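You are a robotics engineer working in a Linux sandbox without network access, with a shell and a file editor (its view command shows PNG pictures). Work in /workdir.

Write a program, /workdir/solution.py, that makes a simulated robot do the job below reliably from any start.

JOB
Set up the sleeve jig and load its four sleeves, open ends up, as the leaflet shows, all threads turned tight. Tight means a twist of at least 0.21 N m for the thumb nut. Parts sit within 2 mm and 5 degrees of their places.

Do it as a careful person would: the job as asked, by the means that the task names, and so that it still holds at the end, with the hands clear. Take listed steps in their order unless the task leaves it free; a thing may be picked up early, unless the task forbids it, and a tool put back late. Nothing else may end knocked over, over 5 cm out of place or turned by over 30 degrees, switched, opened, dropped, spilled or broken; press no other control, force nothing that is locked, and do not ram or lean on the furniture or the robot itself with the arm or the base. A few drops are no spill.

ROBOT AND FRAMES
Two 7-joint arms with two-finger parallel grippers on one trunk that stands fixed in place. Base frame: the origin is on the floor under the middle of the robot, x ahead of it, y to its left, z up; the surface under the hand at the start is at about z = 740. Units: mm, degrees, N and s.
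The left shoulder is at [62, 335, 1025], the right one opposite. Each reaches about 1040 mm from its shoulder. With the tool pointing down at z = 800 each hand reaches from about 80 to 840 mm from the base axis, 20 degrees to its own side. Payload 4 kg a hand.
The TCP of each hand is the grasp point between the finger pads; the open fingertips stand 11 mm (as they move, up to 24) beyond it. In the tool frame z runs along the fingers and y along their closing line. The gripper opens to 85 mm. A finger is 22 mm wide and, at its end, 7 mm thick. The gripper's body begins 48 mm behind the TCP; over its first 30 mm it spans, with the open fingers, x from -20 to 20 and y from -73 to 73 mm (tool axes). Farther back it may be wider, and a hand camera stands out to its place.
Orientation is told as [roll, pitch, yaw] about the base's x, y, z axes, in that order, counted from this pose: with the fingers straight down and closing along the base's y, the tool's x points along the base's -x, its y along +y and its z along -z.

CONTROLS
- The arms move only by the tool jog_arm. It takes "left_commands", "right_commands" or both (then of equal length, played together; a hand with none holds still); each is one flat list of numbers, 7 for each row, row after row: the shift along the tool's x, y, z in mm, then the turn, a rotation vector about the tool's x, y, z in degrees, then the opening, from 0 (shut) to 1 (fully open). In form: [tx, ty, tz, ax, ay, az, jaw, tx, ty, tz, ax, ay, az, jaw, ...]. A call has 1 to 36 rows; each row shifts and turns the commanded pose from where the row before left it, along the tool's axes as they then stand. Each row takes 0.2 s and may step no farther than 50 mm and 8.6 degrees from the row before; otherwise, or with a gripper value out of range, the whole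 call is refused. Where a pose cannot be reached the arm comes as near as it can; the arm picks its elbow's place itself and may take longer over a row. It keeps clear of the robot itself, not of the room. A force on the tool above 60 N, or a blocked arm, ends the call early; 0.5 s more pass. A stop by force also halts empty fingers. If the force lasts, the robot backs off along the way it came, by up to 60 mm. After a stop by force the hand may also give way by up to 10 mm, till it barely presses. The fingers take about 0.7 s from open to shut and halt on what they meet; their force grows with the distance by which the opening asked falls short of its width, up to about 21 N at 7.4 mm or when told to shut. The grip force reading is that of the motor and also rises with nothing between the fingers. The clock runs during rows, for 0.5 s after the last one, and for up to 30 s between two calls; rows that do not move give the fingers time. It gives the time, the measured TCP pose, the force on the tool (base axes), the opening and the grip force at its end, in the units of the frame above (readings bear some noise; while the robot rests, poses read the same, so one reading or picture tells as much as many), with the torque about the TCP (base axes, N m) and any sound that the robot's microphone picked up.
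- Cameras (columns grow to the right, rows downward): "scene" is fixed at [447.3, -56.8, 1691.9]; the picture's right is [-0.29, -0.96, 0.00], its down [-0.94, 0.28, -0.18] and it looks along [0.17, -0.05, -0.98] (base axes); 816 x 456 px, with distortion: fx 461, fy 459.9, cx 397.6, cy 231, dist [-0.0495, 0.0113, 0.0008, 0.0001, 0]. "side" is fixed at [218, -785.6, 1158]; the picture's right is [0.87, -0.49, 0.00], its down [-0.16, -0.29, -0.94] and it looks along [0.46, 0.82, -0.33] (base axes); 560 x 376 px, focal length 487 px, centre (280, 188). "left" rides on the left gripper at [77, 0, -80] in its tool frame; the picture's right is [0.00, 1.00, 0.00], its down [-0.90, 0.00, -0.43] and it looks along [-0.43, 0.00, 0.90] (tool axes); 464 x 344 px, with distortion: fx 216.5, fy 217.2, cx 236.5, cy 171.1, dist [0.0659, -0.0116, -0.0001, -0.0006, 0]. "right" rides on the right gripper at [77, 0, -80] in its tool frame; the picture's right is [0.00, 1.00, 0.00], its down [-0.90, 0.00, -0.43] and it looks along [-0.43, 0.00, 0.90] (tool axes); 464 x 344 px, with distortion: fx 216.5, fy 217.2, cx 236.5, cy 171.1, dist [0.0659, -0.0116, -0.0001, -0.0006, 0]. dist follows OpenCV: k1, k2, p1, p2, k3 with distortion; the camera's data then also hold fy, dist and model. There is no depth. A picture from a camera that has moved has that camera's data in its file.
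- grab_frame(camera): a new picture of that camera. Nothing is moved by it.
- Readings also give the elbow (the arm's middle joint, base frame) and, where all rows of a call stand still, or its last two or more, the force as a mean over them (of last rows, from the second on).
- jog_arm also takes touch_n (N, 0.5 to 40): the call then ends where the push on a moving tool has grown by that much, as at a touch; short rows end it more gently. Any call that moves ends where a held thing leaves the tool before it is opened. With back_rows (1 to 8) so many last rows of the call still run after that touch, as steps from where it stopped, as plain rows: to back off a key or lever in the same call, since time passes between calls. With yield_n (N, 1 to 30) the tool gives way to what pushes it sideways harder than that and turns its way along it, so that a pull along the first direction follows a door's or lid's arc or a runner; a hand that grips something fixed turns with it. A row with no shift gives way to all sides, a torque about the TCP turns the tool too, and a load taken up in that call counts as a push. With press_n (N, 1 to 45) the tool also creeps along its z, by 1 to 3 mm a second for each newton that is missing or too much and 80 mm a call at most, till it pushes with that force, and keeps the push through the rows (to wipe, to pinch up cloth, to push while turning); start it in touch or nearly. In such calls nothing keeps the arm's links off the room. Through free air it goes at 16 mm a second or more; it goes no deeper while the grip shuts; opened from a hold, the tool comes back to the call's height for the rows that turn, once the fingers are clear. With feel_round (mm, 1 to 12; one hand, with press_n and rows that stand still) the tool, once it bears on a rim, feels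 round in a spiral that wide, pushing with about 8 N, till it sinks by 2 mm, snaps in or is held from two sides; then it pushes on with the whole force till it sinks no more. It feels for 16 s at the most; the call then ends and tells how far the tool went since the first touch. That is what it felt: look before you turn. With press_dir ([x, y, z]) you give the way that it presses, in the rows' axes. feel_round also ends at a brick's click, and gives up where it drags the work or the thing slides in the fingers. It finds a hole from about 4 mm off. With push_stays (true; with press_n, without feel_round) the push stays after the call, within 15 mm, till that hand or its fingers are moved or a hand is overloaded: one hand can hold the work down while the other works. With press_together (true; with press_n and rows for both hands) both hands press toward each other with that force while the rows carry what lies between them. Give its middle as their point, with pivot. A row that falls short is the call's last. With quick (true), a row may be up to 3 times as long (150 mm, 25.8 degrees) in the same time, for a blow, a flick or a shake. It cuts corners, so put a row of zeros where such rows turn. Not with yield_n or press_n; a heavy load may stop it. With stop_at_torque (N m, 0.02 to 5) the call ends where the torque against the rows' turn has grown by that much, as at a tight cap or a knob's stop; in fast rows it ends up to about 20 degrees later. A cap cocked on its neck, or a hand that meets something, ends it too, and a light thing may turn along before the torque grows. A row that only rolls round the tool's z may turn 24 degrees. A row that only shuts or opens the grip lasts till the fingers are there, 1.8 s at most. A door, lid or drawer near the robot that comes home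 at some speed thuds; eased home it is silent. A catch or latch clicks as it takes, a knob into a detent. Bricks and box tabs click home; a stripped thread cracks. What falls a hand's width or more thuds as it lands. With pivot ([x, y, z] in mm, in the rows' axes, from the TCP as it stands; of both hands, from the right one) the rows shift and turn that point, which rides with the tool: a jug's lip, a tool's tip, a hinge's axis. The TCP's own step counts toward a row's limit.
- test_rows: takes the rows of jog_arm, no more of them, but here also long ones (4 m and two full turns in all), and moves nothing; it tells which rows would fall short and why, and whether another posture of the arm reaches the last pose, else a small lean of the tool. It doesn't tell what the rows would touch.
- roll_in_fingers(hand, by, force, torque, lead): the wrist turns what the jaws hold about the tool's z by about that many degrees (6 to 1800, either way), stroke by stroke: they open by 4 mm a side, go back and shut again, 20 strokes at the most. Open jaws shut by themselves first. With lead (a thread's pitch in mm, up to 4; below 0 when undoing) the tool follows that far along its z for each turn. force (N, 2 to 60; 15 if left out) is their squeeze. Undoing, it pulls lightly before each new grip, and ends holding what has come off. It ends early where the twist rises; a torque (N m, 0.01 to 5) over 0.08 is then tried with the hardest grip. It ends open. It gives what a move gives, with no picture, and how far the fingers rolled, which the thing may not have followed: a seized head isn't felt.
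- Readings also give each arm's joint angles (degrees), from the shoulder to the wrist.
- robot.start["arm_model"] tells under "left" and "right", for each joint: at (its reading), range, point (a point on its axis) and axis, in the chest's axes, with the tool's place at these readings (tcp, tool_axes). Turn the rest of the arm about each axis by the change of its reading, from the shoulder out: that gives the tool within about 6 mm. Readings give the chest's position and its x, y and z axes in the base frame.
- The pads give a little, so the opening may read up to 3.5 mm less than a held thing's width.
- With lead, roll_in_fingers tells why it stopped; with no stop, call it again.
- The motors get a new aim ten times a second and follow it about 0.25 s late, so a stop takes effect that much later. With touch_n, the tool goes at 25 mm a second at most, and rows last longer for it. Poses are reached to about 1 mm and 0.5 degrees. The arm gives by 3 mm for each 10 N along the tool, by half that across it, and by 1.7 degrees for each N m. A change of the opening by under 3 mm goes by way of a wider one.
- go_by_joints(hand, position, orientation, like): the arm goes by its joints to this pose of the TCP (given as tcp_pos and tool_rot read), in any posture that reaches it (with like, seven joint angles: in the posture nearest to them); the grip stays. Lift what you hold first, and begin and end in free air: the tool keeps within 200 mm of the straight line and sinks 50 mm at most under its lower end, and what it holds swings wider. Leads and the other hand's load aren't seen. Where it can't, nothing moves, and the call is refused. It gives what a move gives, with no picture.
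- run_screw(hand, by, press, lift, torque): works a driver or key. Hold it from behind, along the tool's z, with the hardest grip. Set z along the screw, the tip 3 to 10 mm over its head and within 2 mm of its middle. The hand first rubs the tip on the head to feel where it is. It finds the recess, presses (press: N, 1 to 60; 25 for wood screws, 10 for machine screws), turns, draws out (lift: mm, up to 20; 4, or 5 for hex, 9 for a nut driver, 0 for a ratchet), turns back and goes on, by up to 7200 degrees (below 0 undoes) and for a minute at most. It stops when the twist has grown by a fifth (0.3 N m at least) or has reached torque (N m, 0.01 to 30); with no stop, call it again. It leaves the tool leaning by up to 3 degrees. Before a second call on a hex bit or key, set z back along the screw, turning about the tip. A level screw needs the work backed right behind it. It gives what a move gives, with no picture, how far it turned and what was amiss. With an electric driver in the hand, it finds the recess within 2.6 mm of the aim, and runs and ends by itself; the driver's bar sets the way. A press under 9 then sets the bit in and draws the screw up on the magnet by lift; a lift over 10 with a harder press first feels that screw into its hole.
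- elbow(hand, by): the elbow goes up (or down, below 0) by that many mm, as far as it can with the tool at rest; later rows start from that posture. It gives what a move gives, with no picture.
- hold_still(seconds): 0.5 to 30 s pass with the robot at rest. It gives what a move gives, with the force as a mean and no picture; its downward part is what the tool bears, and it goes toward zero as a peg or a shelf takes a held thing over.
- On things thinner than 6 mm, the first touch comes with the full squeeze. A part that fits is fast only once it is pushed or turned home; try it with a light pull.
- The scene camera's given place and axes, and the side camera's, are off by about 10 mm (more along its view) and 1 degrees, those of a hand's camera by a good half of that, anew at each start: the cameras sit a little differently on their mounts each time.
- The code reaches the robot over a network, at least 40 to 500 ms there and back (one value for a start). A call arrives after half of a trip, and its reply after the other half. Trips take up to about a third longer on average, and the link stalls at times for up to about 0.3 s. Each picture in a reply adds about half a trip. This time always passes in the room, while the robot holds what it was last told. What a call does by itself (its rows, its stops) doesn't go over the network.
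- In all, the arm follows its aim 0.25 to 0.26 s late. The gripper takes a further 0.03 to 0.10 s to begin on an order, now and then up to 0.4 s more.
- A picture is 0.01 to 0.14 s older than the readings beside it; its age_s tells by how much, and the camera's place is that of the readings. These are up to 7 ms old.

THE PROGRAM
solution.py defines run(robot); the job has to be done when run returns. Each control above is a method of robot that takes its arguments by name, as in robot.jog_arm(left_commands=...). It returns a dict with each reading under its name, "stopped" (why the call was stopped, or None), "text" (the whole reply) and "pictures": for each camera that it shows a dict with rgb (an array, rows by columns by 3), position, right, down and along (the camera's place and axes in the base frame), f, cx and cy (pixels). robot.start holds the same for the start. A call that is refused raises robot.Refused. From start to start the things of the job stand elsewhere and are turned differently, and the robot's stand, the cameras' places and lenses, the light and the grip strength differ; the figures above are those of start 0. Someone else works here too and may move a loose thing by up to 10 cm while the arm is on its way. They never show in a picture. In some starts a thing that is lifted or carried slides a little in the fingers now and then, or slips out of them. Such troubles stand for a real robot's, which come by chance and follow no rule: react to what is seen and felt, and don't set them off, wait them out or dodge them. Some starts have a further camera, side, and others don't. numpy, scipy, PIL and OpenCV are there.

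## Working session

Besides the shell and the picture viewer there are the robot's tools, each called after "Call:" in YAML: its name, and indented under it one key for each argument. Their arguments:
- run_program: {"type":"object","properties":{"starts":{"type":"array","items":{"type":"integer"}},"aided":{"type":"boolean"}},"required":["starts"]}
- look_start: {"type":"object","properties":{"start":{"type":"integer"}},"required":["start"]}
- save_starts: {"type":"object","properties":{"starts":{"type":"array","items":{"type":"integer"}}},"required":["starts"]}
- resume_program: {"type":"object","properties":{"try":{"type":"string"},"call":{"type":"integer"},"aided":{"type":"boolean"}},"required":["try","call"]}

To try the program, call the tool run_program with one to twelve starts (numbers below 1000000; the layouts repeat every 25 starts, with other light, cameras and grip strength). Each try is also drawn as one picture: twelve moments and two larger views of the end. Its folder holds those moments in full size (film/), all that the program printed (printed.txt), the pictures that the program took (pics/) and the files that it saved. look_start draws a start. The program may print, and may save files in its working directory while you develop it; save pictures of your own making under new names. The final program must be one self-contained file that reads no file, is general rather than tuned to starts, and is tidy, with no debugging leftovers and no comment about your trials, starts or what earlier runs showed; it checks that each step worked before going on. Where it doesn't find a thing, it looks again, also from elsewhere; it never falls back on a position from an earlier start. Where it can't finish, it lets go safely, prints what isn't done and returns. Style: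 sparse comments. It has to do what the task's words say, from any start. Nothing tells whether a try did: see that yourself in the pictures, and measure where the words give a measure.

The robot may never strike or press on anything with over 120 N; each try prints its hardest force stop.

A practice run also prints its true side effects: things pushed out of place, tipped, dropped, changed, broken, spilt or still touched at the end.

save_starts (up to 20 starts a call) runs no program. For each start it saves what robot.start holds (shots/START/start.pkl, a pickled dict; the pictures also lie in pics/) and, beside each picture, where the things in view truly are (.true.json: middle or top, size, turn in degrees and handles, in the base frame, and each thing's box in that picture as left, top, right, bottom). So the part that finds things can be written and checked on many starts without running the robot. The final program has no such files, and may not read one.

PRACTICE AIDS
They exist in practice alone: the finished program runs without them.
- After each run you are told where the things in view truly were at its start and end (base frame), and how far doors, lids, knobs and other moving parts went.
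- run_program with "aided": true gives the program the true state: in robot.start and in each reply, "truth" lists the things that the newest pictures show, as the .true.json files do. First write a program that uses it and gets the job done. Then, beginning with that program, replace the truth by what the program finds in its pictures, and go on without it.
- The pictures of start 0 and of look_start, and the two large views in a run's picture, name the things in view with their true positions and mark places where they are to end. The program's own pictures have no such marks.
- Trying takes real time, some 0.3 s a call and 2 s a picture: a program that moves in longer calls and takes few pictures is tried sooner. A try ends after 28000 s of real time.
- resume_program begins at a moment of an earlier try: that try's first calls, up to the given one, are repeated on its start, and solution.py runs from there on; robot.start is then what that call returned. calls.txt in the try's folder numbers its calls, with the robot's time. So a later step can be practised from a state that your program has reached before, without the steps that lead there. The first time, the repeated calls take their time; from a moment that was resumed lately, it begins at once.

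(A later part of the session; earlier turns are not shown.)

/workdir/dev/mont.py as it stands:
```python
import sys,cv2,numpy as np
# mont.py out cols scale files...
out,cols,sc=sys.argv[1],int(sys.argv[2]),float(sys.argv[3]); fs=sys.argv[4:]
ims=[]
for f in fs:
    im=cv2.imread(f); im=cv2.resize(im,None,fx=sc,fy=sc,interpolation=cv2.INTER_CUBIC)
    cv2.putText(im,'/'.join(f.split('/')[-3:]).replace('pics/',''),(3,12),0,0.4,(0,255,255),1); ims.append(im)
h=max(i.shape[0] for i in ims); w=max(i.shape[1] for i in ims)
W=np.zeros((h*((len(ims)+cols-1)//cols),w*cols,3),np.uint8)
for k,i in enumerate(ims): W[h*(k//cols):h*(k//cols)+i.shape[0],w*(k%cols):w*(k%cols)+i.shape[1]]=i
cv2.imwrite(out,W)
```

Call:
run_program:
  starts: [0]

```text
start 0: the program ran to its end; ended at 87 s after 79 calls; force stops 0; side effects: none; picture: runs/005_start0/film.png
truly, at the start (base frame, mm): blue nest middle [694.0, -110.0, 753.0], turned -33.0 degrees; aluminium sleeve middle [593.0, -415.0, 778.0], turned 90.0 degrees; red nest middle [731.0, 43.0, 753.0], turned -24.0 degrees; copper sleeve middle [593.0, -375.0, 778.0], turned 90.0 degrees; blue nest middle [783.0, -158.0, 753.0], turned 166.0 degrees; aluminium sleeve middle [637.0, -375.0, 778.0], turned 90.0 degrees; red nest middle [583.0, 19.0, 753.0], turned 153.0 degrees; copper sleeve middle [637.0, -415.0, 778.0], turned 90.0 degrees; guide bridge middle [740.0, -170.0, 759.0], turned -90.0 degrees; thumb nut middle [600.0, 114.0, 748.0], turned 58.0 degrees; thumb nut middle [413.0, -124.0, 748.0], turned 79.0 degrees
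truly, at the end (base frame, mm): blue nest middle [694.0, -110.0, 753.0], turned -33.0 degrees; aluminium sleeve middle [593.0, -415.0, 778.0], turned 90.0 degrees; red nest middle [731.0, 43.0, 753.0], turned -24.0 degrees; copper sleeve middle [593.0, -375.0, 778.0], turned 90.0 degrees; blue nest middle [783.0, -158.0, 753.0], turned 166.0 degrees; aluminium sleeve middle [637.0, -375.0, 778.0], turned 90.0 degrees; red nest middle [583.0, 19.0, 753.0], turned 153.0 degrees; copper sleeve middle [637.0, -415.0, 778.0], turned 90.0 degrees; guide bridge middle [740.0, -170.0, 759.0], turned -90.0 degrees; thumb nut middle [600.0, 114.0, 748.0], turned 58.0 degrees; thumb nut middle [413.0, -124.0, 748.0], turned 79.0 degrees; gripper body middle [598.0, -565.0, 769.0], turned -90.0 degrees; gripper body middle [598.0, -645.0, 769.0], turned -90.0 degrees; leaflet middle [914.0, -163.0, 873.0], turned -91.0 degrees; centring bush middle [545.0, -710.0, 749.0], turned 90.0 degrees; centring bush middle [600.0, -710.0, 749.0], turned 90.0 degrees
54.2] F [ 0.2 -0.5  0. ] open 85.2 t 45.2 stop None []
    [ 616.4 -169.5  899.7]
right go [ 615. -170.  900.] -> [ 616.4 -169.5  899.6] [0.0, 0.3, 54.2] F [0.4 0.4 0. ] open 85.2 t 47.6 stop None []
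    [ 616.4 -169.5  899.6]
right go [ 615. -170.  900.] -> [ 616.4 -169.5  899.6] [0.0, 0.3, 54.2] F [ 0.3 -1.3 -0.5] open 85.2 t 50.0 stop None []
    [ 616.4 -169.5  899.6]
right go [ 615. -170.  900.] -> [ 616.4 -169.5  899.6] [0.0, 0.3, 54.2] F [0.4 0.4 0.3] open 85.2 t 52.3 stop None []
    [ 616.4 -169.5  899.6]
right go [ 615. -170.  900.] -> [ 615.3 -169.8  900.1] [0.2, 0.1, -0.2] F [-0.5 -0.7 -0.4] open 85.2 t 56.0 stop None []
    [ 615.6 -169.8  899.9]
right go [ 615. -170.  900.] -> [ 614.1 -169.8  900.4] [-0.2, 24.8, -0.1] F [-0.8  0.  -0.4] open 85.2 t 59.4 stop None []
    [ 614.1 -169.8  900.4]
right go [ 560. -170.  860.] -> [ 560.6 -170.   860.4] [0.0, -25.0, 0.1] F [ 0.   0.6 -0.1] open 85.2 t 63.5 stop None []
    [ 561.5 -170.   860.4]
right go [ 540. -170.  800.] -> [ 539.2 -169.9  800.4] [0.2, -39.9, -0.2] F [-0.4 -0.4  0.4] open 85.2 t 66.8 stop None []
    [ 539.5 -170.3  800.7]
right go [ 540. -300.  800.] -> [ 538.8 -301.2  801.6] [0.1, -39.9, -0.1] F [-0.3 -0.6 -0.4] open 85.2 t 69.8 stop None []
    [ 538.8 -301.3  801.5]
right go [ 560. -390.  830.] -> [ 560.1 -388.5  828.3] [-0.1, -40.3, 0.0] F [-0.1  0.  -0.1] open 85.2 t 72.7 stop None []
    [ 560.2 -388.3  828.3]
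right go [ 560. -300.  900.] -> [ 559.5 -299.   898.8] [-0.3, -0.1, 0.2] F [ 0.4  0.5 -0.8] open 85.2 t 77.4 stop None []
    [ 559.9 -298.9  898. ]
0.5 42.9 0.2
0.25 21.6 0.0
0.1 9.7 0.1
0 0.0 17.0
{'stopped': None, 'text': 'right hand would fall short: row 1 (row 1: joint 4 at its end (1 is at the shoulder); short by 156.0 mm and 0.0 degrees; no clear posture reaches the last pose from here)', 'right hand would fall short': 'row 1 (row 1: joint 4 at its end (1 is at the shoulder); short by 156.0 mm and 0.0 degrees; no clear posture reaches the last pose from here)', 'pictures': {}}
{'stopped': None, 'text': 'right hand would fall short: row 1 (row 1: joint 5, 7 at its end (1 is at the shoulder); short by 1.0 mm and 26.0 degrees; another posture of the arm reaches the last pose)', 'right hand would fall short': 'row 1 (row 1: joint 5, 7 at its end (1 is at the shoulder); short by 1.0 mm and 26.0 degrees; another posture of the arm reaches the last pose)', 'pictures': {}}
{'stopped': None, 'text': 'every row is in reach', 'every row is in reach': '', 'pictures': {}}
```

```bash
cd /workdir; head -75 runs/005_start0/printed.txt; ls runs/005_start0
```

```text
left go [ 400.  300. 1050.] -> [ 402.4  298.3 1049.4] [0.0, 0.0, 0.0] F [-0.3 -0.3  0.4] open 85.3 t 2.7 stop None []
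right go [ 615. -170.  900.] -> [ 616.1 -170.6  900.2] [0.0, -0.1, 0.0] F [-0.1 -0.4 -0.3] open 85.2 t 5.8 stop None []
zero [ 616.1 -170.5  899. ] [ 0.   0.1 -1.2] [0.0, -0.1, 0.0] 7.6
zero [ 616.1 -170.4  899. ] [0.  0.1 0. ] [0.0, -0.1, 0.0] 8.6
[ 616.1 -170.4  899.1]
y+.5 [ 616.4 -169.3  899.3] [0.3 1.1 0.2] [0.0, -0.1, 0.1] 12.3
y+.5 [ 616.4 -169.4  899.3] [ 0.  -0.1  0. ] [0.0, -0.1, 0.0] 13.4
y+.5 [ 615.6 -168.1  899.2] [-0.8  1.3 -0.1] [0.0, -0.1, 0.1] 14.4
y+.5 [ 615.7 -168.3  899.3] [ 0.1 -0.2  0.1] [0.0, -0.1, 0.0] 15.4
y-.5 [ 615.7 -168.3  899.2] [ 0.   0.  -0.1] [0.0, -0.1, 0.0] 16.4
y-.5 [ 615.5 -169.   899.3] [-0.2 -0.7  0.1] [0.0, -0.1, 0.0] 17.4
y-.5 [ 615.5 -168.8  899.3] [0.  0.2 0. ] [0.0, -0.1, 0.0] 18.4
y-.5 [ 615.  -170.3  899.4] [-0.5 -1.5  0.1] [0.0, -0.1, 0.0] 19.4
x+.3 [ 615.  -170.2  899.4] [0.  0.1 0. ] [0.0, -0.1, 0.0] 20.4
x+.3 [ 615.  -170.2  899.4] [0. 0. 0.] [0.0, -0.1, 0.0] 21.4
x+.3 [ 613.9 -170.7  900.2] [-1.1 -0.5  0.8] [0.0, -0.1, 0.0] 22.4
z+1 [ 614.  -170.5  898.8] [ 0.1  0.2 -1.4] [0.0, -0.1, 0.0] 23.4
z+1 [ 613.8 -170.6  897.8] [-0.2 -0.1 -1. ] [0.0, -0.1, 0.0] 24.4
z+1 [ 613.9 -170.6  896.5] [ 0.1  0.  -1.3] [0.0, -0.1, 0.0] 25.4
y+80 [614.1 -90.8 896.2] [ 0.2 79.8 -0.3] [-0.2, -0.1, -0.1] 26.6
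zero [613.4 -90.8 896.2] [-0.7  0.   0. ] [0.0, -0.1, 0.0] 27.6
zero [613.4 -90.8 896.2] [0. 0. 0.] [0.0, -0.1, 0.0] 28.6
y-80+2z [ 615.8 -172.   897. ] [  2.4 -81.2   0.8] [0.1, -0.1, 0.0] 30.2
zero [ 615.6 -171.9  896.5] [-0.2  0.1 -0.5] [0.0, -0.1, 0.1] 31.2
y+80 [615.1 -90.8 896.6] [-0.5 81.1  0.1] [-0.2, -0.1, -0.1] 32.4
y-80 [ 613.7 -168.7  895.6] [ -1.4 -77.9  -1. ] [0.2, -0.1, 0.2] 33.5
zero [ 614.  -169.4  895.6] [ 0.3 -0.7  0. ] [0.0, -0.1, 0.0] 34.5
rz60 [ 614.2 -170.4  897.2] [ 0.2 -1.   1.6] [0.0, -0.1, -60.1] 36.1
zero [ 613.8 -170.8  897.2] [-0.4 -0.4  0. ] [0.0, 0.0, -60.0] 37.1
rz-60 [ 614.3 -171.6  897.1] [ 0.5 -0.8 -0.1] [0.1, 0.1, 0.1] 38.7
zero [ 614.  -170.4  896.8] [-0.3  1.2 -0.3] [0.1, 0.0, 0.1] 39.7
clock: 39.7
left_tcp_pos: [402.6, 298.2, 1049.5]
left_tool_rot: [0.0, 0.0, 0.0]
left_wrist_force: [0.1, -0.9, 0.0]
left_mean force: [-0.26, 0.15, -0.06]
left_ft_torque: [-0.02, -0.01, -0.04]
left_opening: 85.3
left_gripper_force: 0.1
left_joint angles: [-8.3, 6.2, -15.0, 99.5, 1.7, 74.4, 172.9]
left_elbow: [102.1, 343.5, 1444.8]
right_tcp_pos: [614.0, -170.4, 896.8]
right_tool_rot: [0.1, 0.0, 0.1]
right_wrist_force: [-0.3, 0.4, 1.0]
right_mean force: [-0.05, -0.12, -0.13]
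right_ft_torque: [0.0, -0.01, 0.01]
right_opening: 85.2
right_gripper_force: 0.1
right_joint angles: [-7.8, 54.1, -54.0, 68.9, 42.3, 76.5, 137.0]
right_elbow: [393.3, -384.2, 1274.3]
right joints allow a turn about the tool's z of: [360.0, -50.0]
chest position: [0.0, -0.0, 1024.7]
chest axes: [[1.0, 0.0, 0.0], [0.0, 1.0, 0.0], [0.0, 0.0, 1.0]]
right go [ 615. -170.  900.] -> [ 614.  -170.6  900.5] [0.1, 0.0, 0.1] F [ 0.7 -0.5 -0.5] open 85.2 t 40.6 stop None []
    [ 613.9 -170.7  900.1]
right go [ 615. -170.  900.] -> [ 616.5 -169.4  899.5] [0.0, 0.2, 54.2] F [ 0.2 -0.5  0. ] open 85.2 t 45.2 stop None []
    [ 616.4 -169.5  899.7]
right go [ 615. -170.  900.] -> [ 616.4 -169.5  899.6] [0.0, 0.3, 54.2] F [0.4 0.4 0. ] open 85.2 t 47.6 stop None []
    [ 616.4 -169.5  899.6]
right go [ 615. -170.  900.] -> [ 616.4 -169.5  899.6] [0.0, 0.3, 54.2] F [ 0.3 -1.3 -0.5] open 85.2 t 50.0 stop None []
    [ 616.4 -169.5  899.6]
right go [ 615. -170.  900.] -> [ 616.4 -169.5  899.6] [0.0, 0.3, 54.2] F [0.4 0.4 0.3] open 85.2 t 52.3 stop None []
    [ 616.4 -169.5  899.6]
right go [ 615. -170.  900.] -> [ 615.3 -169.8  900.1] [0.2, 0.1, -0.2] F [-0.5 -0.7 -0.4] open 85.2 t 56.0 stop None []
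    [ 615.6 -169.8  899.9]
right go [ 615. -170.  900.] -> [ 614.1 -169.8  900.4] [-0.2, 24.8, -0.1] F [-0.8  0.  -0.4] open 85.2 t 59.4 stop None []
    [ 614.1 -169.8  900.4]
right go [ 560. -170.  860.] -> [ 560.6 -170.   860.4] [0.0, -25.0, 0.1] F [ 0.   0.6 -0.1] open 85.2 t 63.5 stop None []
    [ 561.5 -170.   860.4]
right go [ 540. -170.  800.] -> [ 539.2 -169.9  800.4] [0.2, -39.9, -0.2] F [-0.4 -0.4  0.4] open 85.2 t 66.8 stop None []
    [ 539.5 -170.3  800.7]
right go [ 540. -300.  800.] -> [ 538.8 -301.2  801.6] [0.1, -39.9, -0.1] F [-0.3 -0.6 -0.4] open 85.2 t 69.8 stop None []
    [ 538.8 -301.3  801.5]
right go [ 560. -390.  830.] -> [ 560.1 -388.5  828.3] [-0.1, -40.3, 0.0] F [-0.1  0.  -0.1] open 85.2 t 72.7 stop None []
    [ 560.2 -388.3  828.3]
calls.txt
film
film.png
j00.pkl
j10.pkl
j25.pkl
j50.pkl
pics
printed.txt
solution.py
v00.pkl
v01.pkl
v02.pkl
v03.pkl
v04.pkl
v05.pkl
v06.pkl
v07.pkl
v08.pkl
v09.pkl
v10.pkl
```

```bash
cd /workdir; python3 dev/mont.py /tmp/m.png 3 1.25 $(ls runs/005_start0/pics/*right.png | sed -n '8,12p;14p'); python3 -c "
import cv2,glob
f=sorted(glob.glob('runs/005_start0/pics/*side.png'))[-1]
cv2.imwrite('/tmp/s.png',cv2.resize(cv2.imread(f),None,fx=1.8,fy=1.8,interpolation=cv2.INTER_CUBIC))"; pip list 2>/dev/null | head -30
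```

```text
(no output)
```

View /tmp/m.png

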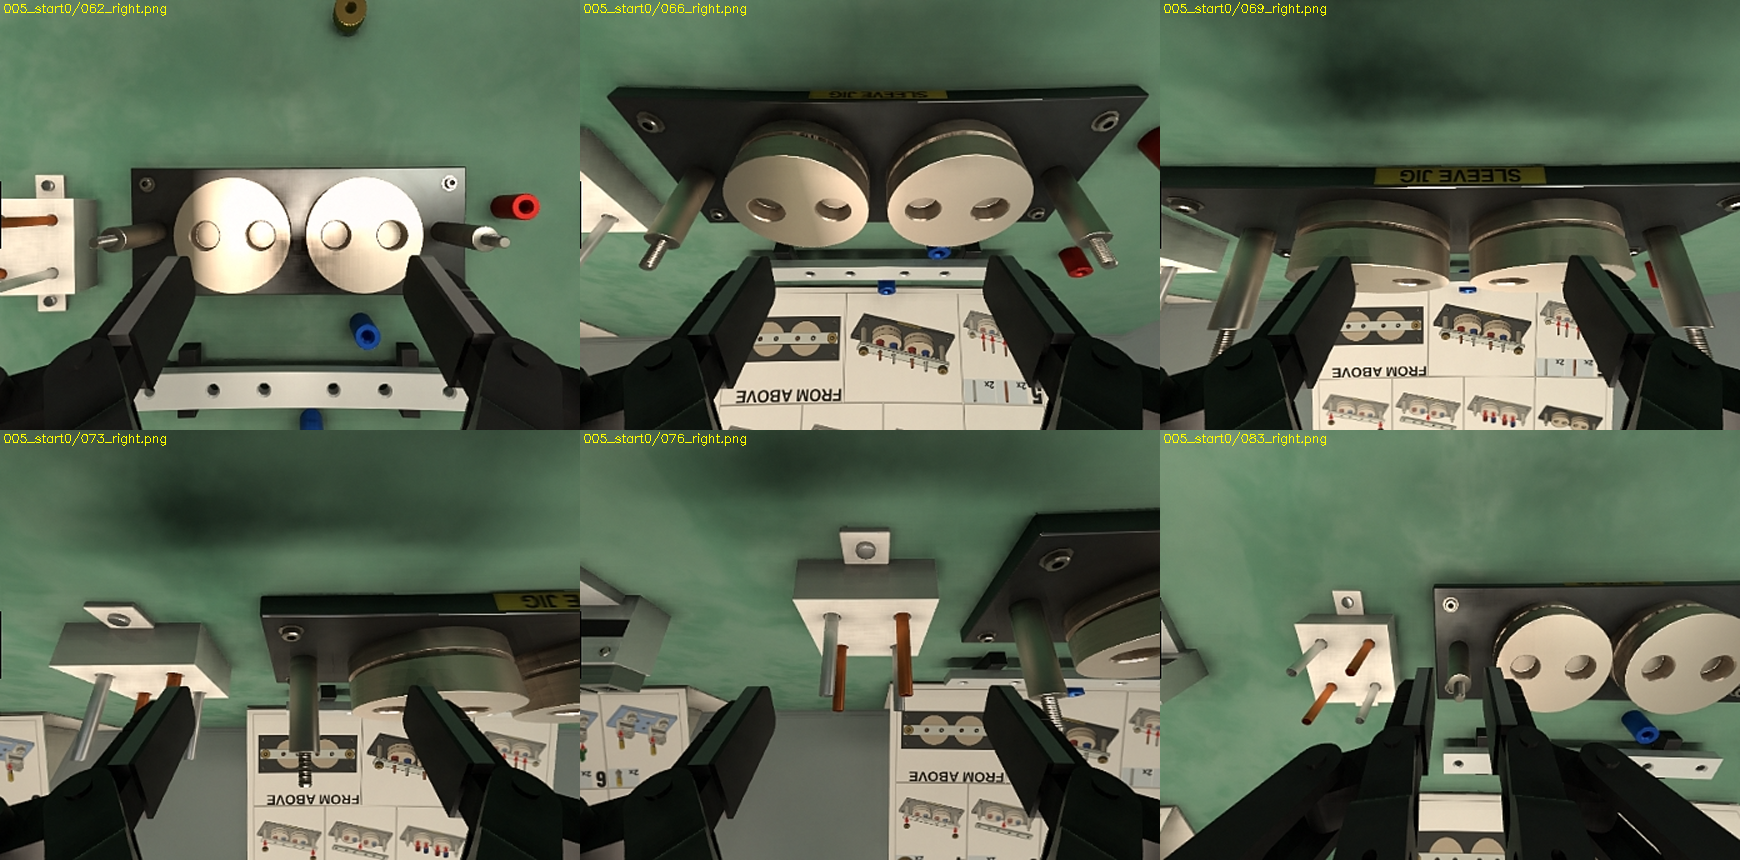

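View /tmp/s.png

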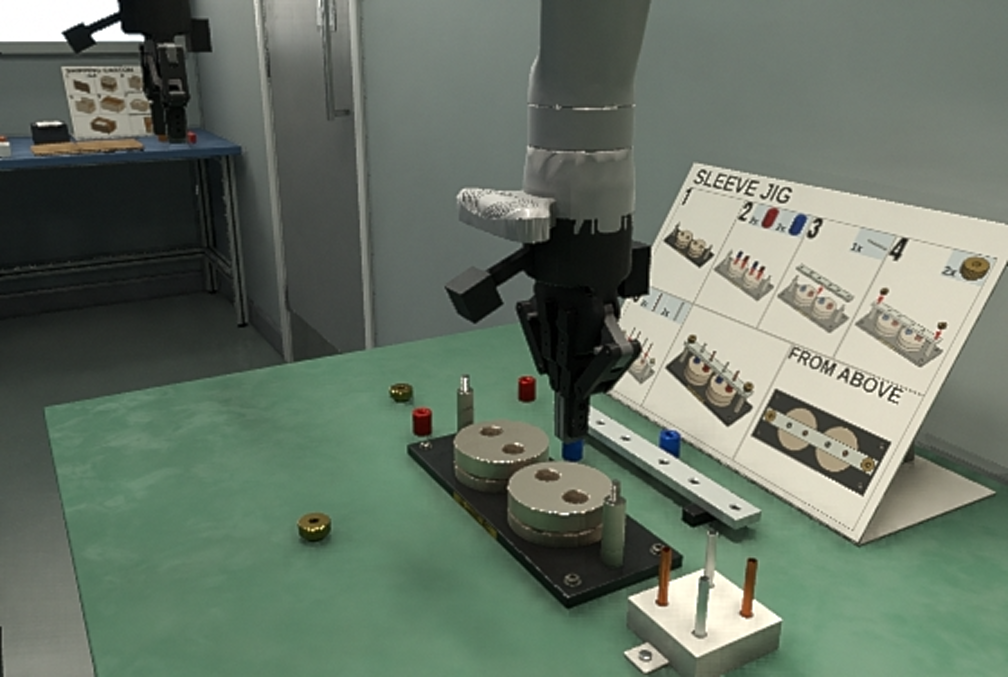

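```bash
cd /workdir; python3 -c "
import scipy,cv2,numpy;print(scipy.__version__,cv2.__version__,numpy.__version__)
for m in ['torch','sklearn','matplotlib','numba','mujoco','skimage']:
    try: __import__(m); print(m,'ok')
    except Exception as e: print(m,'no')"
cat > dev/vis.py <<'E'
import numpy as np, cv2, json, glob
from scipy.spatial.transform import Rotation as Rot
from scipy.optimize import least_squares
from scipy.ndimage import map_coordinates
def load(f):
    d=json.load(open(f[:-4]+'.json')); d={k:(np.array(v) if isinstance(v,list) else v) for k,v in d.items()}
    d['rgb']=cv2.imread(f)[:,:,::-1].copy(); return d
class V:
    def __init__(s,d):
        s.d=d; s.rgb=d['rgb']; s.C=np.array(d['position'],float); s.R=np.c_[d['right'],d['down'],d['along']]
        s.f=np.array([d['f'],d.get('fy',d['f'])]); s.c=np.array([d['cx'],d['cy']]); s.k=d.get('dist',np.zeros(5))
        s.img=cv2.GaussianBlur(s.rgb.astype(np.float32),(0,0),0.6)
    def proj(s,P,he=np.zeros(6)):
        q=((np.asarray(P,float)-s.C)@s.R-he[:3])@Rot.from_rotvec(np.radians(he[3:6])).as_matrix()
        x=q[...,0]/q[...,2]; y=q[...,1]/q[...,2]; r=x*x+y*y; k=s.k
        g=1+k[0]*r+k[1]*r*r+k[4]*r**3
        return np.stack([x*g+2*k[2]*x*y+k[3]*(r+2*x*x),y*g+k[2]*(r+2*y*y)+2*k[3]*x*y],-1)*s.f*(1+(he[6] if len(he)>6 else 0))+s.c
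    def ray(s,uv,he=np.zeros(6)):
        K=np.array([[s.f[0],0,s.c[0]],[0,s.f[1],s.c[1]],[0,0,1]])
        n=cv2.undistortPoints(np.array(uv,float).reshape(-1,1,2),K,np.array(s.k,float)).reshape(-1,2)
        return s.C+s.R@he[:3], np.c_[n,np.ones(len(n))]@(s.R@Rot.from_rotvec(np.radians(he[3:6])).as_matrix()).T
    def onz(s,uv,z,he=np.zeros(6)):
        C,d=s.ray(uv,he); return C+d*((z-C[2])/d[:,2])[:,None]
def circ(c,r,n=72):
    a=np.arange(n)*2*np.pi/n; return np.array(c)+r*np.c_[np.cos(a),np.sin(a),0*a]
E
cat > /tmp/a.py <<'E'
import sys; sys.path.insert(0,'/workdir/dev')
from vis import *
A=[V(load(f'runs/004_start0/pics/{n:03d}_right.png')) for n in (19,21,24,26,28)]
B=[V(load(f'runs/005_start0/pics/{n:03d}_right.png')) for n in (62,66,69,73,76)]
def tri(obs):
    M=np.zeros((3,3)); b=np.zeros(3)
    for v,uv in obs:
        C,d=v.ray([uv]); d=d[0]/np.linalg.norm(d); Q=np.eye(3)-np.outer(d,d); M+=Q; b+=Q@C
    return np.linalg.solve(M,b).round(1)
a=lambda i,x,y:(A[i],((x%603)/1.3,(y%447)/1.3)); b=lambda i,x,y:(B[i],((x%580)/1.25,(y%430)/1.25))
print(tri([a(0,220,161),a(2,1488,203),a(3,411,653),b(0,205,236),b(1,765,209)]))
print(tri([a(0,272,161),a(2,1569,203),a(3,496,653),b(0,260,236),b(1,833,210)]))
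print(tri([a(0,341,162),a(1,860,205),a(4,747,654),b(0,336,235),b(1,922,210)]))
print(tri([a(0,393,162),a(1,941,205),a(4,830,654),b(0,391,235),b(1,990,210)]))
print('stud',tri([a(0,484,174),a(1,1087,243),a(4,935,691),b(0,504,242),b(1,1109,263)]))
print('stud',tri([a(0,128,174),a(2,1349,244),a(3,312,692),b(0,96,244),b(1,647,265)]))
print('corner',tri([a(0,131,84),a(2,1352,87),a(3,273,536),b(0,132,169),b(1,608,97)]))
print('corner',tri([a(0,481,84),a(1,1079,83),a(4,966,536),b(0,465,168),b(1,1148,97)]))
E
python3 /tmp/a.py
```

```text
1.16.1 4.12.0 2.3.5
torch no
sklearn no
matplotlib no
numba no
mujoco ok
skimage no
[ 596.9 -243.1  783.6]
[ 596.7 -198.3  784.6]
[ 597.  -138.7  784.5]
[597.  -94.1 784.3]
stud [597.8 -38.  823.4]
stud [ 598.5 -298.4  823.7]
corner [ 539.7 -319.2  750.6]
corner [539.  -18.2 751.2]
```

```bash
cd /workdir; cat >> dev/vis.py <<'E'
def edges(v,uv,nrm,span,thr=4):
    t=np.arange(-span-0.5,span+0.51,0.25)
    xy=uv[:,None]+nrm[:,None]*t[None,:,None]
    pr=np.stack([map_coordinates(v.img[...,c],[xy[...,1],xy[...,0]],order=1,mode='nearest') for c in range(3)],-1)
    g=np.linalg.norm(pr[:,4:]-pr[:,:-4],axis=-1); t=t[2:-2]
    w=g*np.exp(-0.5*(t/span)**2)
    i=np.clip(w.argmax(1),2,len(t)-3); r=np.arange(len(uv))
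    a,b,c=g[r,i-2],g[r,i],g[r,i+2]
    off=t[i]+0.5*np.clip(0.5*(a-c)/np.minimum(a-2*b+c,-1e-6),-1,1)
    h,wd=v.rgb.shape[:2]
    ok=(b>thr)&(b>=a)&(b>=c)&(uv[:,0]>4)&(uv[:,0]<wd-4)&(uv[:,1]>4)&(uv[:,1]<h-4)&(pr.max(-1).min(1)>28)
    return uv+nrm*off[:,None],ok
def normals(uv):
    t=np.roll(uv,-1,0)-np.roll(uv,1,0); t/=np.linalg.norm(t,axis=1)[:,None]; return np.c_[t[:,1],-t[:,0]]
def draw(v,curves,he,sc=3):
    im=cv2.resize(v.rgb[:,:,::-1],None,fx=sc,fy=sc,interpolation=cv2.INTER_CUBIC)
    for c in curves:
        for u in v.proj(c,he):
            if np.abs(u).max()<2000: cv2.circle(im,(int(round((u[0]+.5)*sc-.5)),int(round((u[1]+.5)*sc-.5))),0,(255,0,255),-1)
    return im
E
cat > /tmp/a.py <<'E'
import sys; sys.path.insert(0,'/workdir/dev')
from vis import *
import pickle
np.set_printoptions(precision=2,suppress=True)
Vs=[V(load(f'runs/004_start0/pics/{n:03d}_right.png')) for n in (19,21,24,26,28)]
Vs+=[V(load(f)) for f in sorted(glob.glob('runs/005_start0/pics/*right.png'))[1:9] if 1]
Vs=Vs[:7]+Vs[10:]
def model(p):
    x,y,z,yaw,d,R,a,b,r=p[7:16]
    u=np.array([-np.sin(np.radians(yaw)),np.cos(np.radians(yaw)),0]); c=np.array([x,y,z])
    return [circ(c+s*d*u,R,120) for s in(-1,1)]+[circ(c+s*u,r,36) for s in(-b,-a,a,b)]
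p=np.r_[np.zeros(7),597,-168.5,784,0,52.5,45,30,75,12]
for span in (6,4,3,2,2,1.5,1.5):
    obs=[]
    for v in Vs:
        uv=[v.proj(c,p[:7]) for c in model(p)]; n=np.vstack([normals(u) for u in uv]); e,ok=edges(v,np.vstack(uv),n,span); obs.append((e,n,ok))
    def res(q): 
        M=np.vstack(model(q)); return np.concatenate([((v.proj(M,q[:7])-e)*n).sum(1)[ok] for v,(e,n,ok) in zip(Vs,obs)]+[[q[6]*1e4]])
    s=least_squares(res,p,loss='cauchy',f_scale=span/5); p=s.x
    print(span,p,np.median(abs(s.fun)))
M=np.vstack(model(p))
for v,(e,n,ok) in zip(Vs,obs):
    r=((v.proj(M,p[:7])-e)*n).sum(1); sh=least_squares(lambda d:(r+n@d)[ok],[0,0],loss='cauchy',f_scale=.3).x
    print(v.C,np.median(abs(r[ok])).round(2),sh)
np.save('/tmp/he0.npy',p)
cv2.imwrite('/tmp/m.png',np.vstack([draw(Vs[i],model(p),p[:7])[200:750] for i in(1,6)]))
E
python3 /tmp/a.py
```

```text
6 [  -0.71    4.37    5.53   -0.72   -0.01    0.11    0.    604.73 -169.35
  784.7     0.11   52.02   45.71   30.     73.72   11.83] 0.2775002600021189
4 [  -1.16    5.24    5.73   -0.72    0.      0.12    0.    605.59 -169.81
  785.08    0.09   51.98   45.72   29.99   73.73   12.  ] 0.21881697789579962
3 [  -1.26    5.21    5.78   -0.73    0.02    0.12    0.    605.59 -169.86
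  785.1     0.09   51.98   45.72   29.97   73.82   12.07] 0.20094777795569846
2 [  -1.27    5.14    5.78   -0.74    0.03    0.12    0.    605.56 -169.87
  785.11    0.08   51.97   45.71   29.95   73.87   12.13] 0.18957598640304424
2 [  -1.28    5.14    5.8    -0.74    0.03    0.12    0.    605.55 -169.88
  785.1     0.08   51.98   45.71   29.95   73.89   12.14] 0.18753526380811086
1.5 [  -1.32    5.16    5.8    -0.73    0.05    0.11    0.    605.54 -169.89
  785.13    0.08   51.98   45.71   29.94   73.94   12.18] 0.17683226534647484
1.5 [  -1.34    5.18    5.79   -0.73    0.05    0.11    0.    605.54 -169.9
  785.14    0.08   51.98   45.71   29.94   73.95   12.19] 0.17576352952800633
[ 537.  -169.  1028.6] 0.16 [-0.12 -0.13]
[ 538.6 -110.   929. ] 0.19 [-0.04  0.09]
[ 537.6 -229.   930.6] 0.16 [-0.04  0.05]
[ 537.5 -298.9  929.4] 0.17 [-0.17 -0.08]
[537.7 -49.8 930. ] 0.23 [-0.07 -0.16]
[ 537.4 -170.5  980.3] 0.14 [ 0.1  -0.15]
[ 571.8 -231.2  980.2] 0.17 [-0.08 -0.1 ]
[ 539.1 -170.1  980.4] 0.16 [0.1  0.07]
[ 578.2 -169.3 1005.3] 0.19 [0.1  0.12]
[ 458.3 -169.9  900.6] 0.21 [0.14 0.17]
```

View /tmp/m.png

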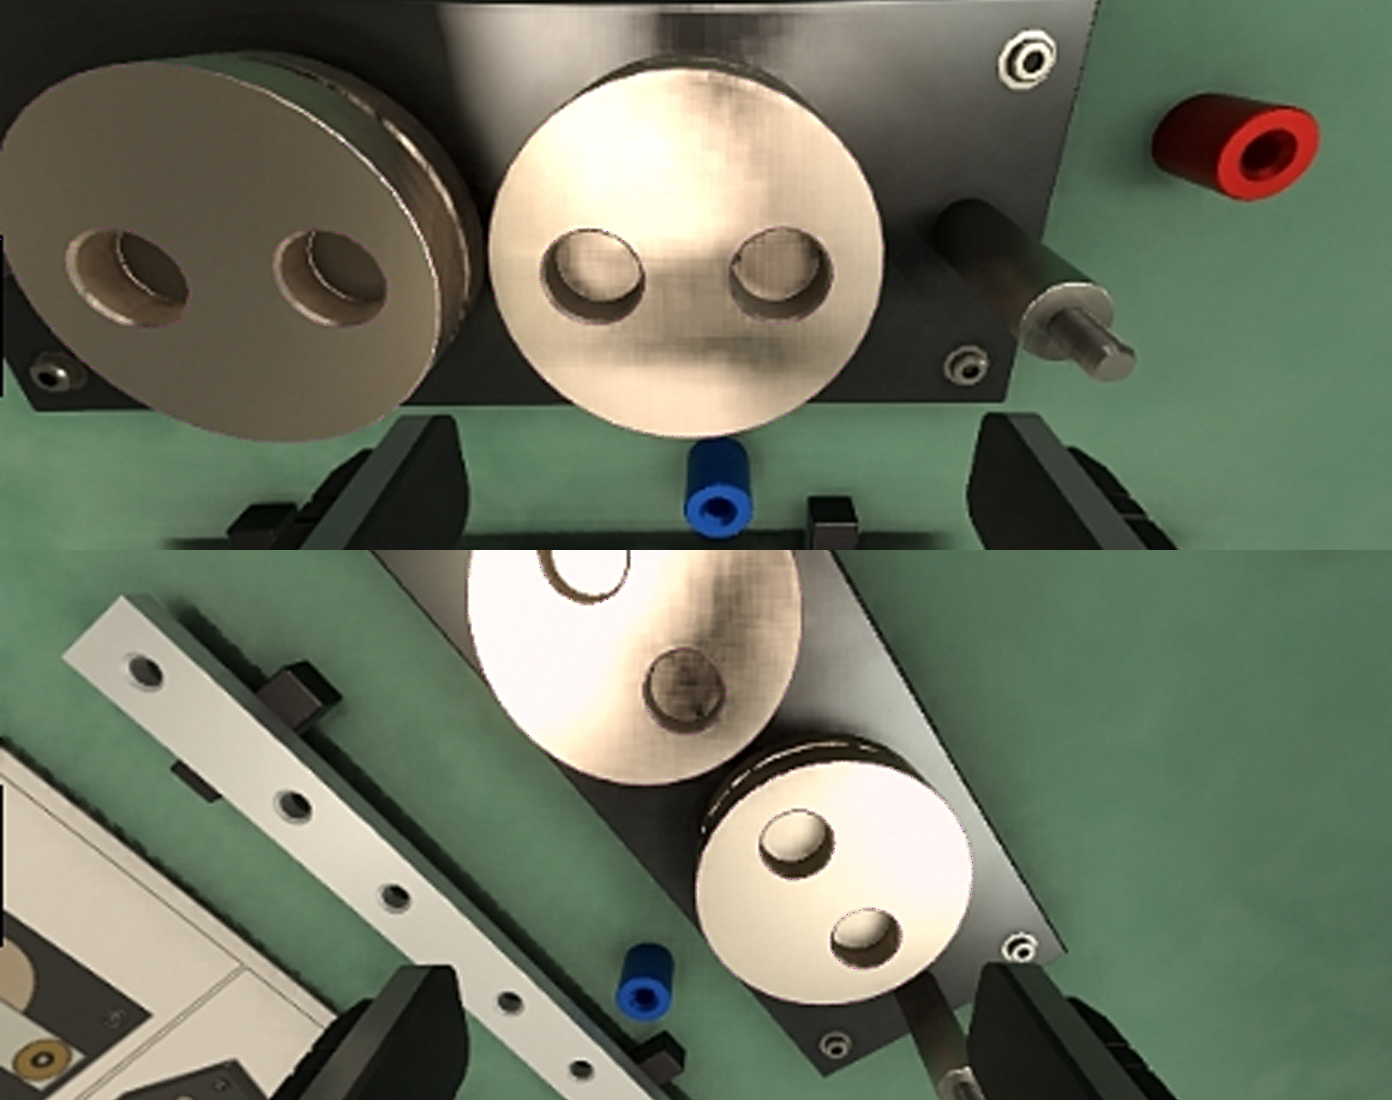

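```bash
cd /workdir; cat > /tmp/a.py <<'E'
import sys; sys.path.insert(0,'/workdir/dev')
from vis import *
np.set_printoptions(precision=2,suppress=True)
he=np.load('/tmp/he0.npy')[:7]
A=[V(load(f'runs/004_start0/pics/{n:03d}_right.png')) for n in (19,21,24,26,28,31,34,36,39)]
B=[V(load(f'runs/005_start0/pics/{n:03d}_right.png')) for n in (62,66,69,73,76)]
def tri(obs):
    M=np.zeros((3,3)); b=np.zeros(3)
    for v,uv in obs:
        C,d=v.ray([uv],he); d=d[0]/np.linalg.norm(d); Q=np.eye(3)-np.outer(d,d); M+=Q; b+=Q@C
    return np.linalg.solve(M,b).round(1)
a=lambda i,x,y:(A[i],((x%603+.5)/1.3-.5,(y%447+.5)/1.3-.5)); b=lambda i,x,y:(B[i],((x%580+.5)/1.25-.5,(y%430+.5)/1.25-.5))
print('stud',tri([a(0,484,174),a(1,1087,243),a(4,935,691),b(0,504,242),b(1,1109,263)]))
print('stud',tri([a(0,128,174),a(2,1349,244),a(3,312,692),b(0,96,244),b(1,647,265),b(3,305,785)]))
print('corner',tri([a(0,131,84),a(2,1352,87),a(3,273,536),b(0,132,169),b(1,608,97)]))
print('corner',tri([a(0,481,84),a(1,1079,83),a(4,966,536),b(0,465,168),b(1,1148,97)]))
print('holder',tri([a(3,63,590),a(5,1456,578),b(3,50,665),b(4,793,600)]),tri([a(3,217,590),a(5,1577,578),b(4,938,599)]),tri([a(3,90,712),a(5,1465,691)]))
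print('sleeve',tri([a(3,36,654),a(5,1477,629),b(4,826,695)]))
print('rest',A[6].onz([(137/1.3,(1046-894)/1.3),(171/1.3,(1046-894)/1.3),(156/1.3,(1133-894)/1.3),(185/1.3,(1133-894)/1.3)],754,he))
def fit(model,p,Vs,spans=(3,2,1.5,1.5)):
    for span in spans:
        obs=[]
        for v in Vs:
            uv=[v.proj(c,he) for c in model(p)]; n=np.vstack([normals(u) for u in uv]); e,ok=edges(v,np.vstack(uv),n,span); obs.append((e,n,ok))
        def res(q):
            M=np.vstack(model(q)); return np.concatenate([((v.proj(M,he)-e)*n).sum(1)[ok] for v,(e,n,ok) in zip(Vs,obs)])
        s=least_squares(res,p,loss='cauchy',f_scale=span/5); p=s.x
    print(p,np.median(abs(s.fun))); return p
fit(lambda p:[circ(p[:3],p[3])],np.array([605.5,-40,806,9.]),[A[1],A[4],B[1]])
fit(lambda p:[circ(p[:3],p[3])],np.array([605.5,-300,806,9.]),[A[2],A[3],B[1],B[3],A[5]])
for r in (11,6.5): fit(lambda p:[circ(p[:3],p[3])],np.array([583,19,766,r]),[A[0],A[1],A[4],A[8],B[0]])
for r in (14,13,5,4): fit(lambda p:[circ([*p[:2],756],p[2])],np.array([413,-124,r]),[A[7]])
for r in (6.5,4.5): fit(lambda p:[circ([p[0],p[1]+s,p[2]],p[3]) for s in (-p[4],-p[5],-p[6],p[4],p[5],p[6])],np.array([740,-170,764,r,30,74,130]),[A[6],V(load('runs/004_start0/pics/013_right.png')),V(load('runs/004_start0/pics/011_right.png'))])
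def crop(v,P,h=45,sc=5):
    u=v.proj(np.array(P,float),he); im=cv2.getRectSubPix(v.rgb[:,:,::-1].copy(),(2*h,2*h),tuple(map(float,u))); return cv2.resize(im,None,fx=sc,fy=sc,interpolation=cv2.INTER_CUBIC)
cv2.imwrite('/tmp/m.png',np.vstack([np.hstack([crop(A[7],[413,-124,756]),crop(A[8],[583,19,766]),crop(B[3],[605,-300,815])]),np.hstack([crop(A[5],[593,-395,800]),crop(A[3],[593,-395,811]),crop(V(load('runs/004_start0/pics/011_right.png')),[740,-270,764])])]))
E
python3 /tmp/a.py
```

```text
stud [605.3 -41.1 824.4]
stud [ 605.6 -297.8  824.9]
corner [ 549.1 -318.9  750.8]
corner [548.7 -21.1 752.2]
holder [ 576.2 -431.7  766. ] [ 577.1 -355.1  762.5] [ 644.7 -429.2  782.8]
sleeve [ 593.7 -414.8  811.4]
rest [[ 710.01 -275.47  754.  ]
 [ 709.7  -255.43  754.  ]
 [ 770.33 -278.68  754.  ]
 [ 770.42 -258.83  754.  ]]
[605.4  -41.78 808.99   8.82] 0.1882964901586932
[ 605.88 -297.95  808.78    8.82] 0.23381381820959699
[583.5   18.7  766.47  10.5 ] 0.1654419465442924
[583.43  18.72 766.56   5.96] 0.13397311669296127
[ 413.36 -124.54   13.3 ] 0.1857739494633197
[ 413.37 -124.55   13.29] 0.1838539539007859
[ 413.4  -124.67    4.94] 0.1191651485539096
[ 413.4  -124.67    4.94] 0.1194202552231064
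[ 740.66 -169.89  764.47    6.06   30.05   74.05  128.17] 0.2475664337150027
[ 740.71 -169.99  762.69    4.76   30.05   74.11  130.25] 0.1753590360702909
```

View /tmp/m.png

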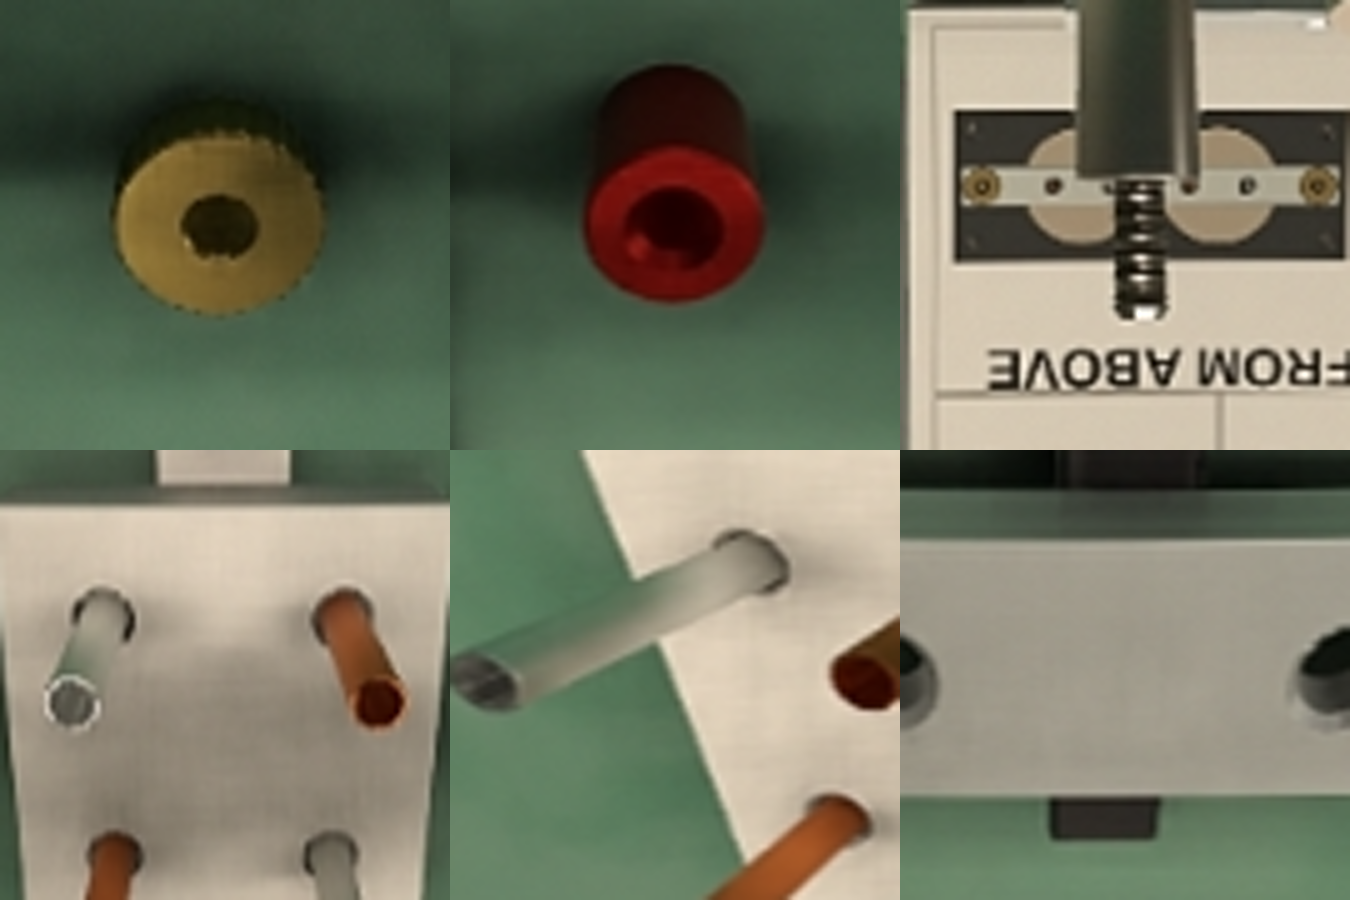

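```bash
cd /workdir; cat > dev/base.py <<'E'
import numpy as np, cv2, time, pickle
from scipy.spatial.transform import Rotation as Rot
np.set_printoptions(precision=1,suppress=True)
R0=np.diag([-1.,1,-1])
def rpy(r,p,y): return Rot.from_euler('xyz',[r,p,y],degrees=True).as_matrix()@R0
class Arm:
    def __init__(s,robot,name):
        s.r=robot; s.n=name; s.jaw=1.0; s.take(robot.start); s.sync()
    def sync(s): s.cp=s.p.copy(); s.cR=s.R.copy()
    def take(s,rep,tag=None):
        s.rep=rep
        s.p=np.array(rep[s.n+'_tcp_pos'],float); s.R=rpy(*rep[s.n+'_tool_rot'])
        s.F=np.array(rep.get(s.n+'_mean force',rep[s.n+'_wrist_force'])); s.open=rep[s.n+'_opening']
        if tag is not None:
            extra={k:v for k,v in rep.items() if not k.startswith(('left_','right_','chest')) and k not in('text','pictures','truth','clock') and v is not None and 'joints allow' not in k}
            print(rep['clock'],s.n[0],tag,'cmd',s.cp,'at',s.p,rep[s.n+'_tool_rot'],'F',s.F,'T',rep[s.n+'_ft_torque'],'o',s.open,rep[s.n+'_gripper_force'],extra)
        return rep
    def rows(s,p,R,jaw,step=40,ang=8):
        p0=s.cp; Ra=s.cR
        rv=Rot.from_matrix(Ra.T@R).as_rotvec()
        n=max(1,int(np.ceil(np.linalg.norm(p-p0)/step)),int(np.ceil(np.degrees(np.linalg.norm(rv))/ang)))
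        out=[]
        for i in range(n):
            Ri=Ra@Rot.from_rotvec(rv*i/n).as_matrix()
            out.append([*(Ri.T@(p-p0)/n),*np.degrees(rv/n),jaw])
        s.cp=p.copy(); s.cR=R.copy()
        return out
    def jog(s,rows,tag='',**k):
        while rows:
            rep=s.take(s.r.jog_arm(**{s.n+'_commands':[float(v) for r in rows[:36] for v in r]},**k),tag+str(k or ''))
            rows=rows[36:]
            if rep['stopped']: s.sync(); break
        return rep
    def go(s,p,R=None,jaw=None,step=40,ang=8,tag='go',rest=1,**k):
        if jaw is not None: s.jaw=jaw
        R=s.cR if R is None else R
        return s.jog(s.rows(np.array(p,float),R,s.jaw,step,ang)+[[0]*6+[s.jaw]]*rest,tag,**k)
    def grip(s,jaw):
        s.jaw=jaw; return s.jog([[0]*6+[jaw]],'grip')
    def still(s,n=2,**k): return s.jog([[0]*6+[s.jaw]]*n,'still',**k)
    def look(s):
        rep=s.r.grab_frame(camera=s.n)
        if 'truth' in rep:
            t=rep['truth']; t=t['things'] if isinstance(t,dict) else t
            print('     truth',[(q['name'],q['centre'],q['tilt']) for q in t if np.linalg.norm(np.array(q['centre'])-s.p)<70])
        return rep['pictures'][s.n]
E
cat dev/base.py > solution.py; cat >> solution.py <<'E'
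def run(robot):
    L=Arm(robot,'left'); R=Arm(robot,'right')
    L.go([350,400,1050])
    J=np.array([605.3,-170.]); Y=rpy(0,0,-90)
    R.go([500,-100,900],Y)
    for (x,y,yaw),dy,err in [((694,-110,0),74,0),((583,19,-90),30,1),((731,43,-90),-74,2),((783,-158,0),-30,3)]:
        R.go([x,y,880],rpy(0,0,yaw),jaw=0.5); R.go([x,y,778.5],step=25); R.grip(0); R.look()
        R.go([x,y,880]); R.go([J[0]+err,J[1]+dy,880],Y); R.go([J[0]+err,J[1]+dy,828],step=25); R.look()
        R.go([J[0]+err,J[1]+dy,805],step=3,touch_n=8,tag='ins'); R.still()
        R.still(6,press_n=12); R.still(); R.look()
        if R.p[2]>818:
            R.still(6,press_n=12,feel_round=4); R.still(); R.look()
        R.sync(); R.grip(0.4); R.go([J[0],J[1]+dy,880]); R.look()
    R.go([740,-170,880],Y,jaw=0.6); R.go([740,-170,775],step=25); R.grip(0); R.look()
    R.go([740,-170,890],step=20); R.look(); R.go([*J,890]); R.go([*J,853],step=20); R.look()
    R.go([*J,825],step=3,touch_n=8,tag='ins'); R.still(); R.still(6,press_n=12); R.still(); R.look()
    R.sync(); R.grip(0.55); R.go([*J,900]); R.look()
    for (x,y),dy in [((413.4,-124.6),128),((600,114),-128)]:
        R.go([x,y,900],Y,jaw=0.6); R.go([x,y,766],step=25); R.grip(0); R.look()
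        R.go([x,y,900]); R.go([J[0],J[1]+dy,900]); R.go([J[0],J[1]+dy,858],step=20); R.look()
        R.go([J[0],J[1]+dy,840],step=2,touch_n=4,tag='ins'); R.still(); R.look()
        for k in range(3):
            rep=R.take(robot.roll_in_fingers(hand='right',by=360,force=15,torque=0.3,lead=3),'roll'); R.sync(); R.jaw=R.open/85; R.look()
            print([l for l in rep['text'].split('\n') if not l.startswith(('left','right_','chest'))])
        R.grip(0.55); R.go([J[0],J[1]+dy,900]); R.go([J[0],J[1]+dy,900],Y); R.look()
    for (x,y),dy,err in [((593,-415),74,0),((593,-375),30,1),((637,-375),-30,2),((637,-415),-74,3)]:
        R.go([x,y,920],Y,jaw=0.28); R.go([x,y,817],step=25); R.grip(0); R.look()
        R.go([x,y,860],step=10);R.go([x,y,920]); R.go([J[0]+err,J[1]+dy,920]); R.go([J[0]+err,J[1]+dy,895],step=25); R.look()
        R.go([J[0]+err,J[1]+dy,845],step=4,touch_n=5,tag='ins'); R.still(); R.look()
        if R.p[2]>870:
            R.still(6,press_n=8,feel_round=4); R.still(); R.look()
        R.still(6,press_n=8); R.still()
        R.sync(); R.grip(0.25); R.go([J[0],J[1]+dy,920]); R.look()
    R.go([500,-170,900],rpy(0,-20,0),jaw=1); R.look()
E
```

```text
(no output)
```

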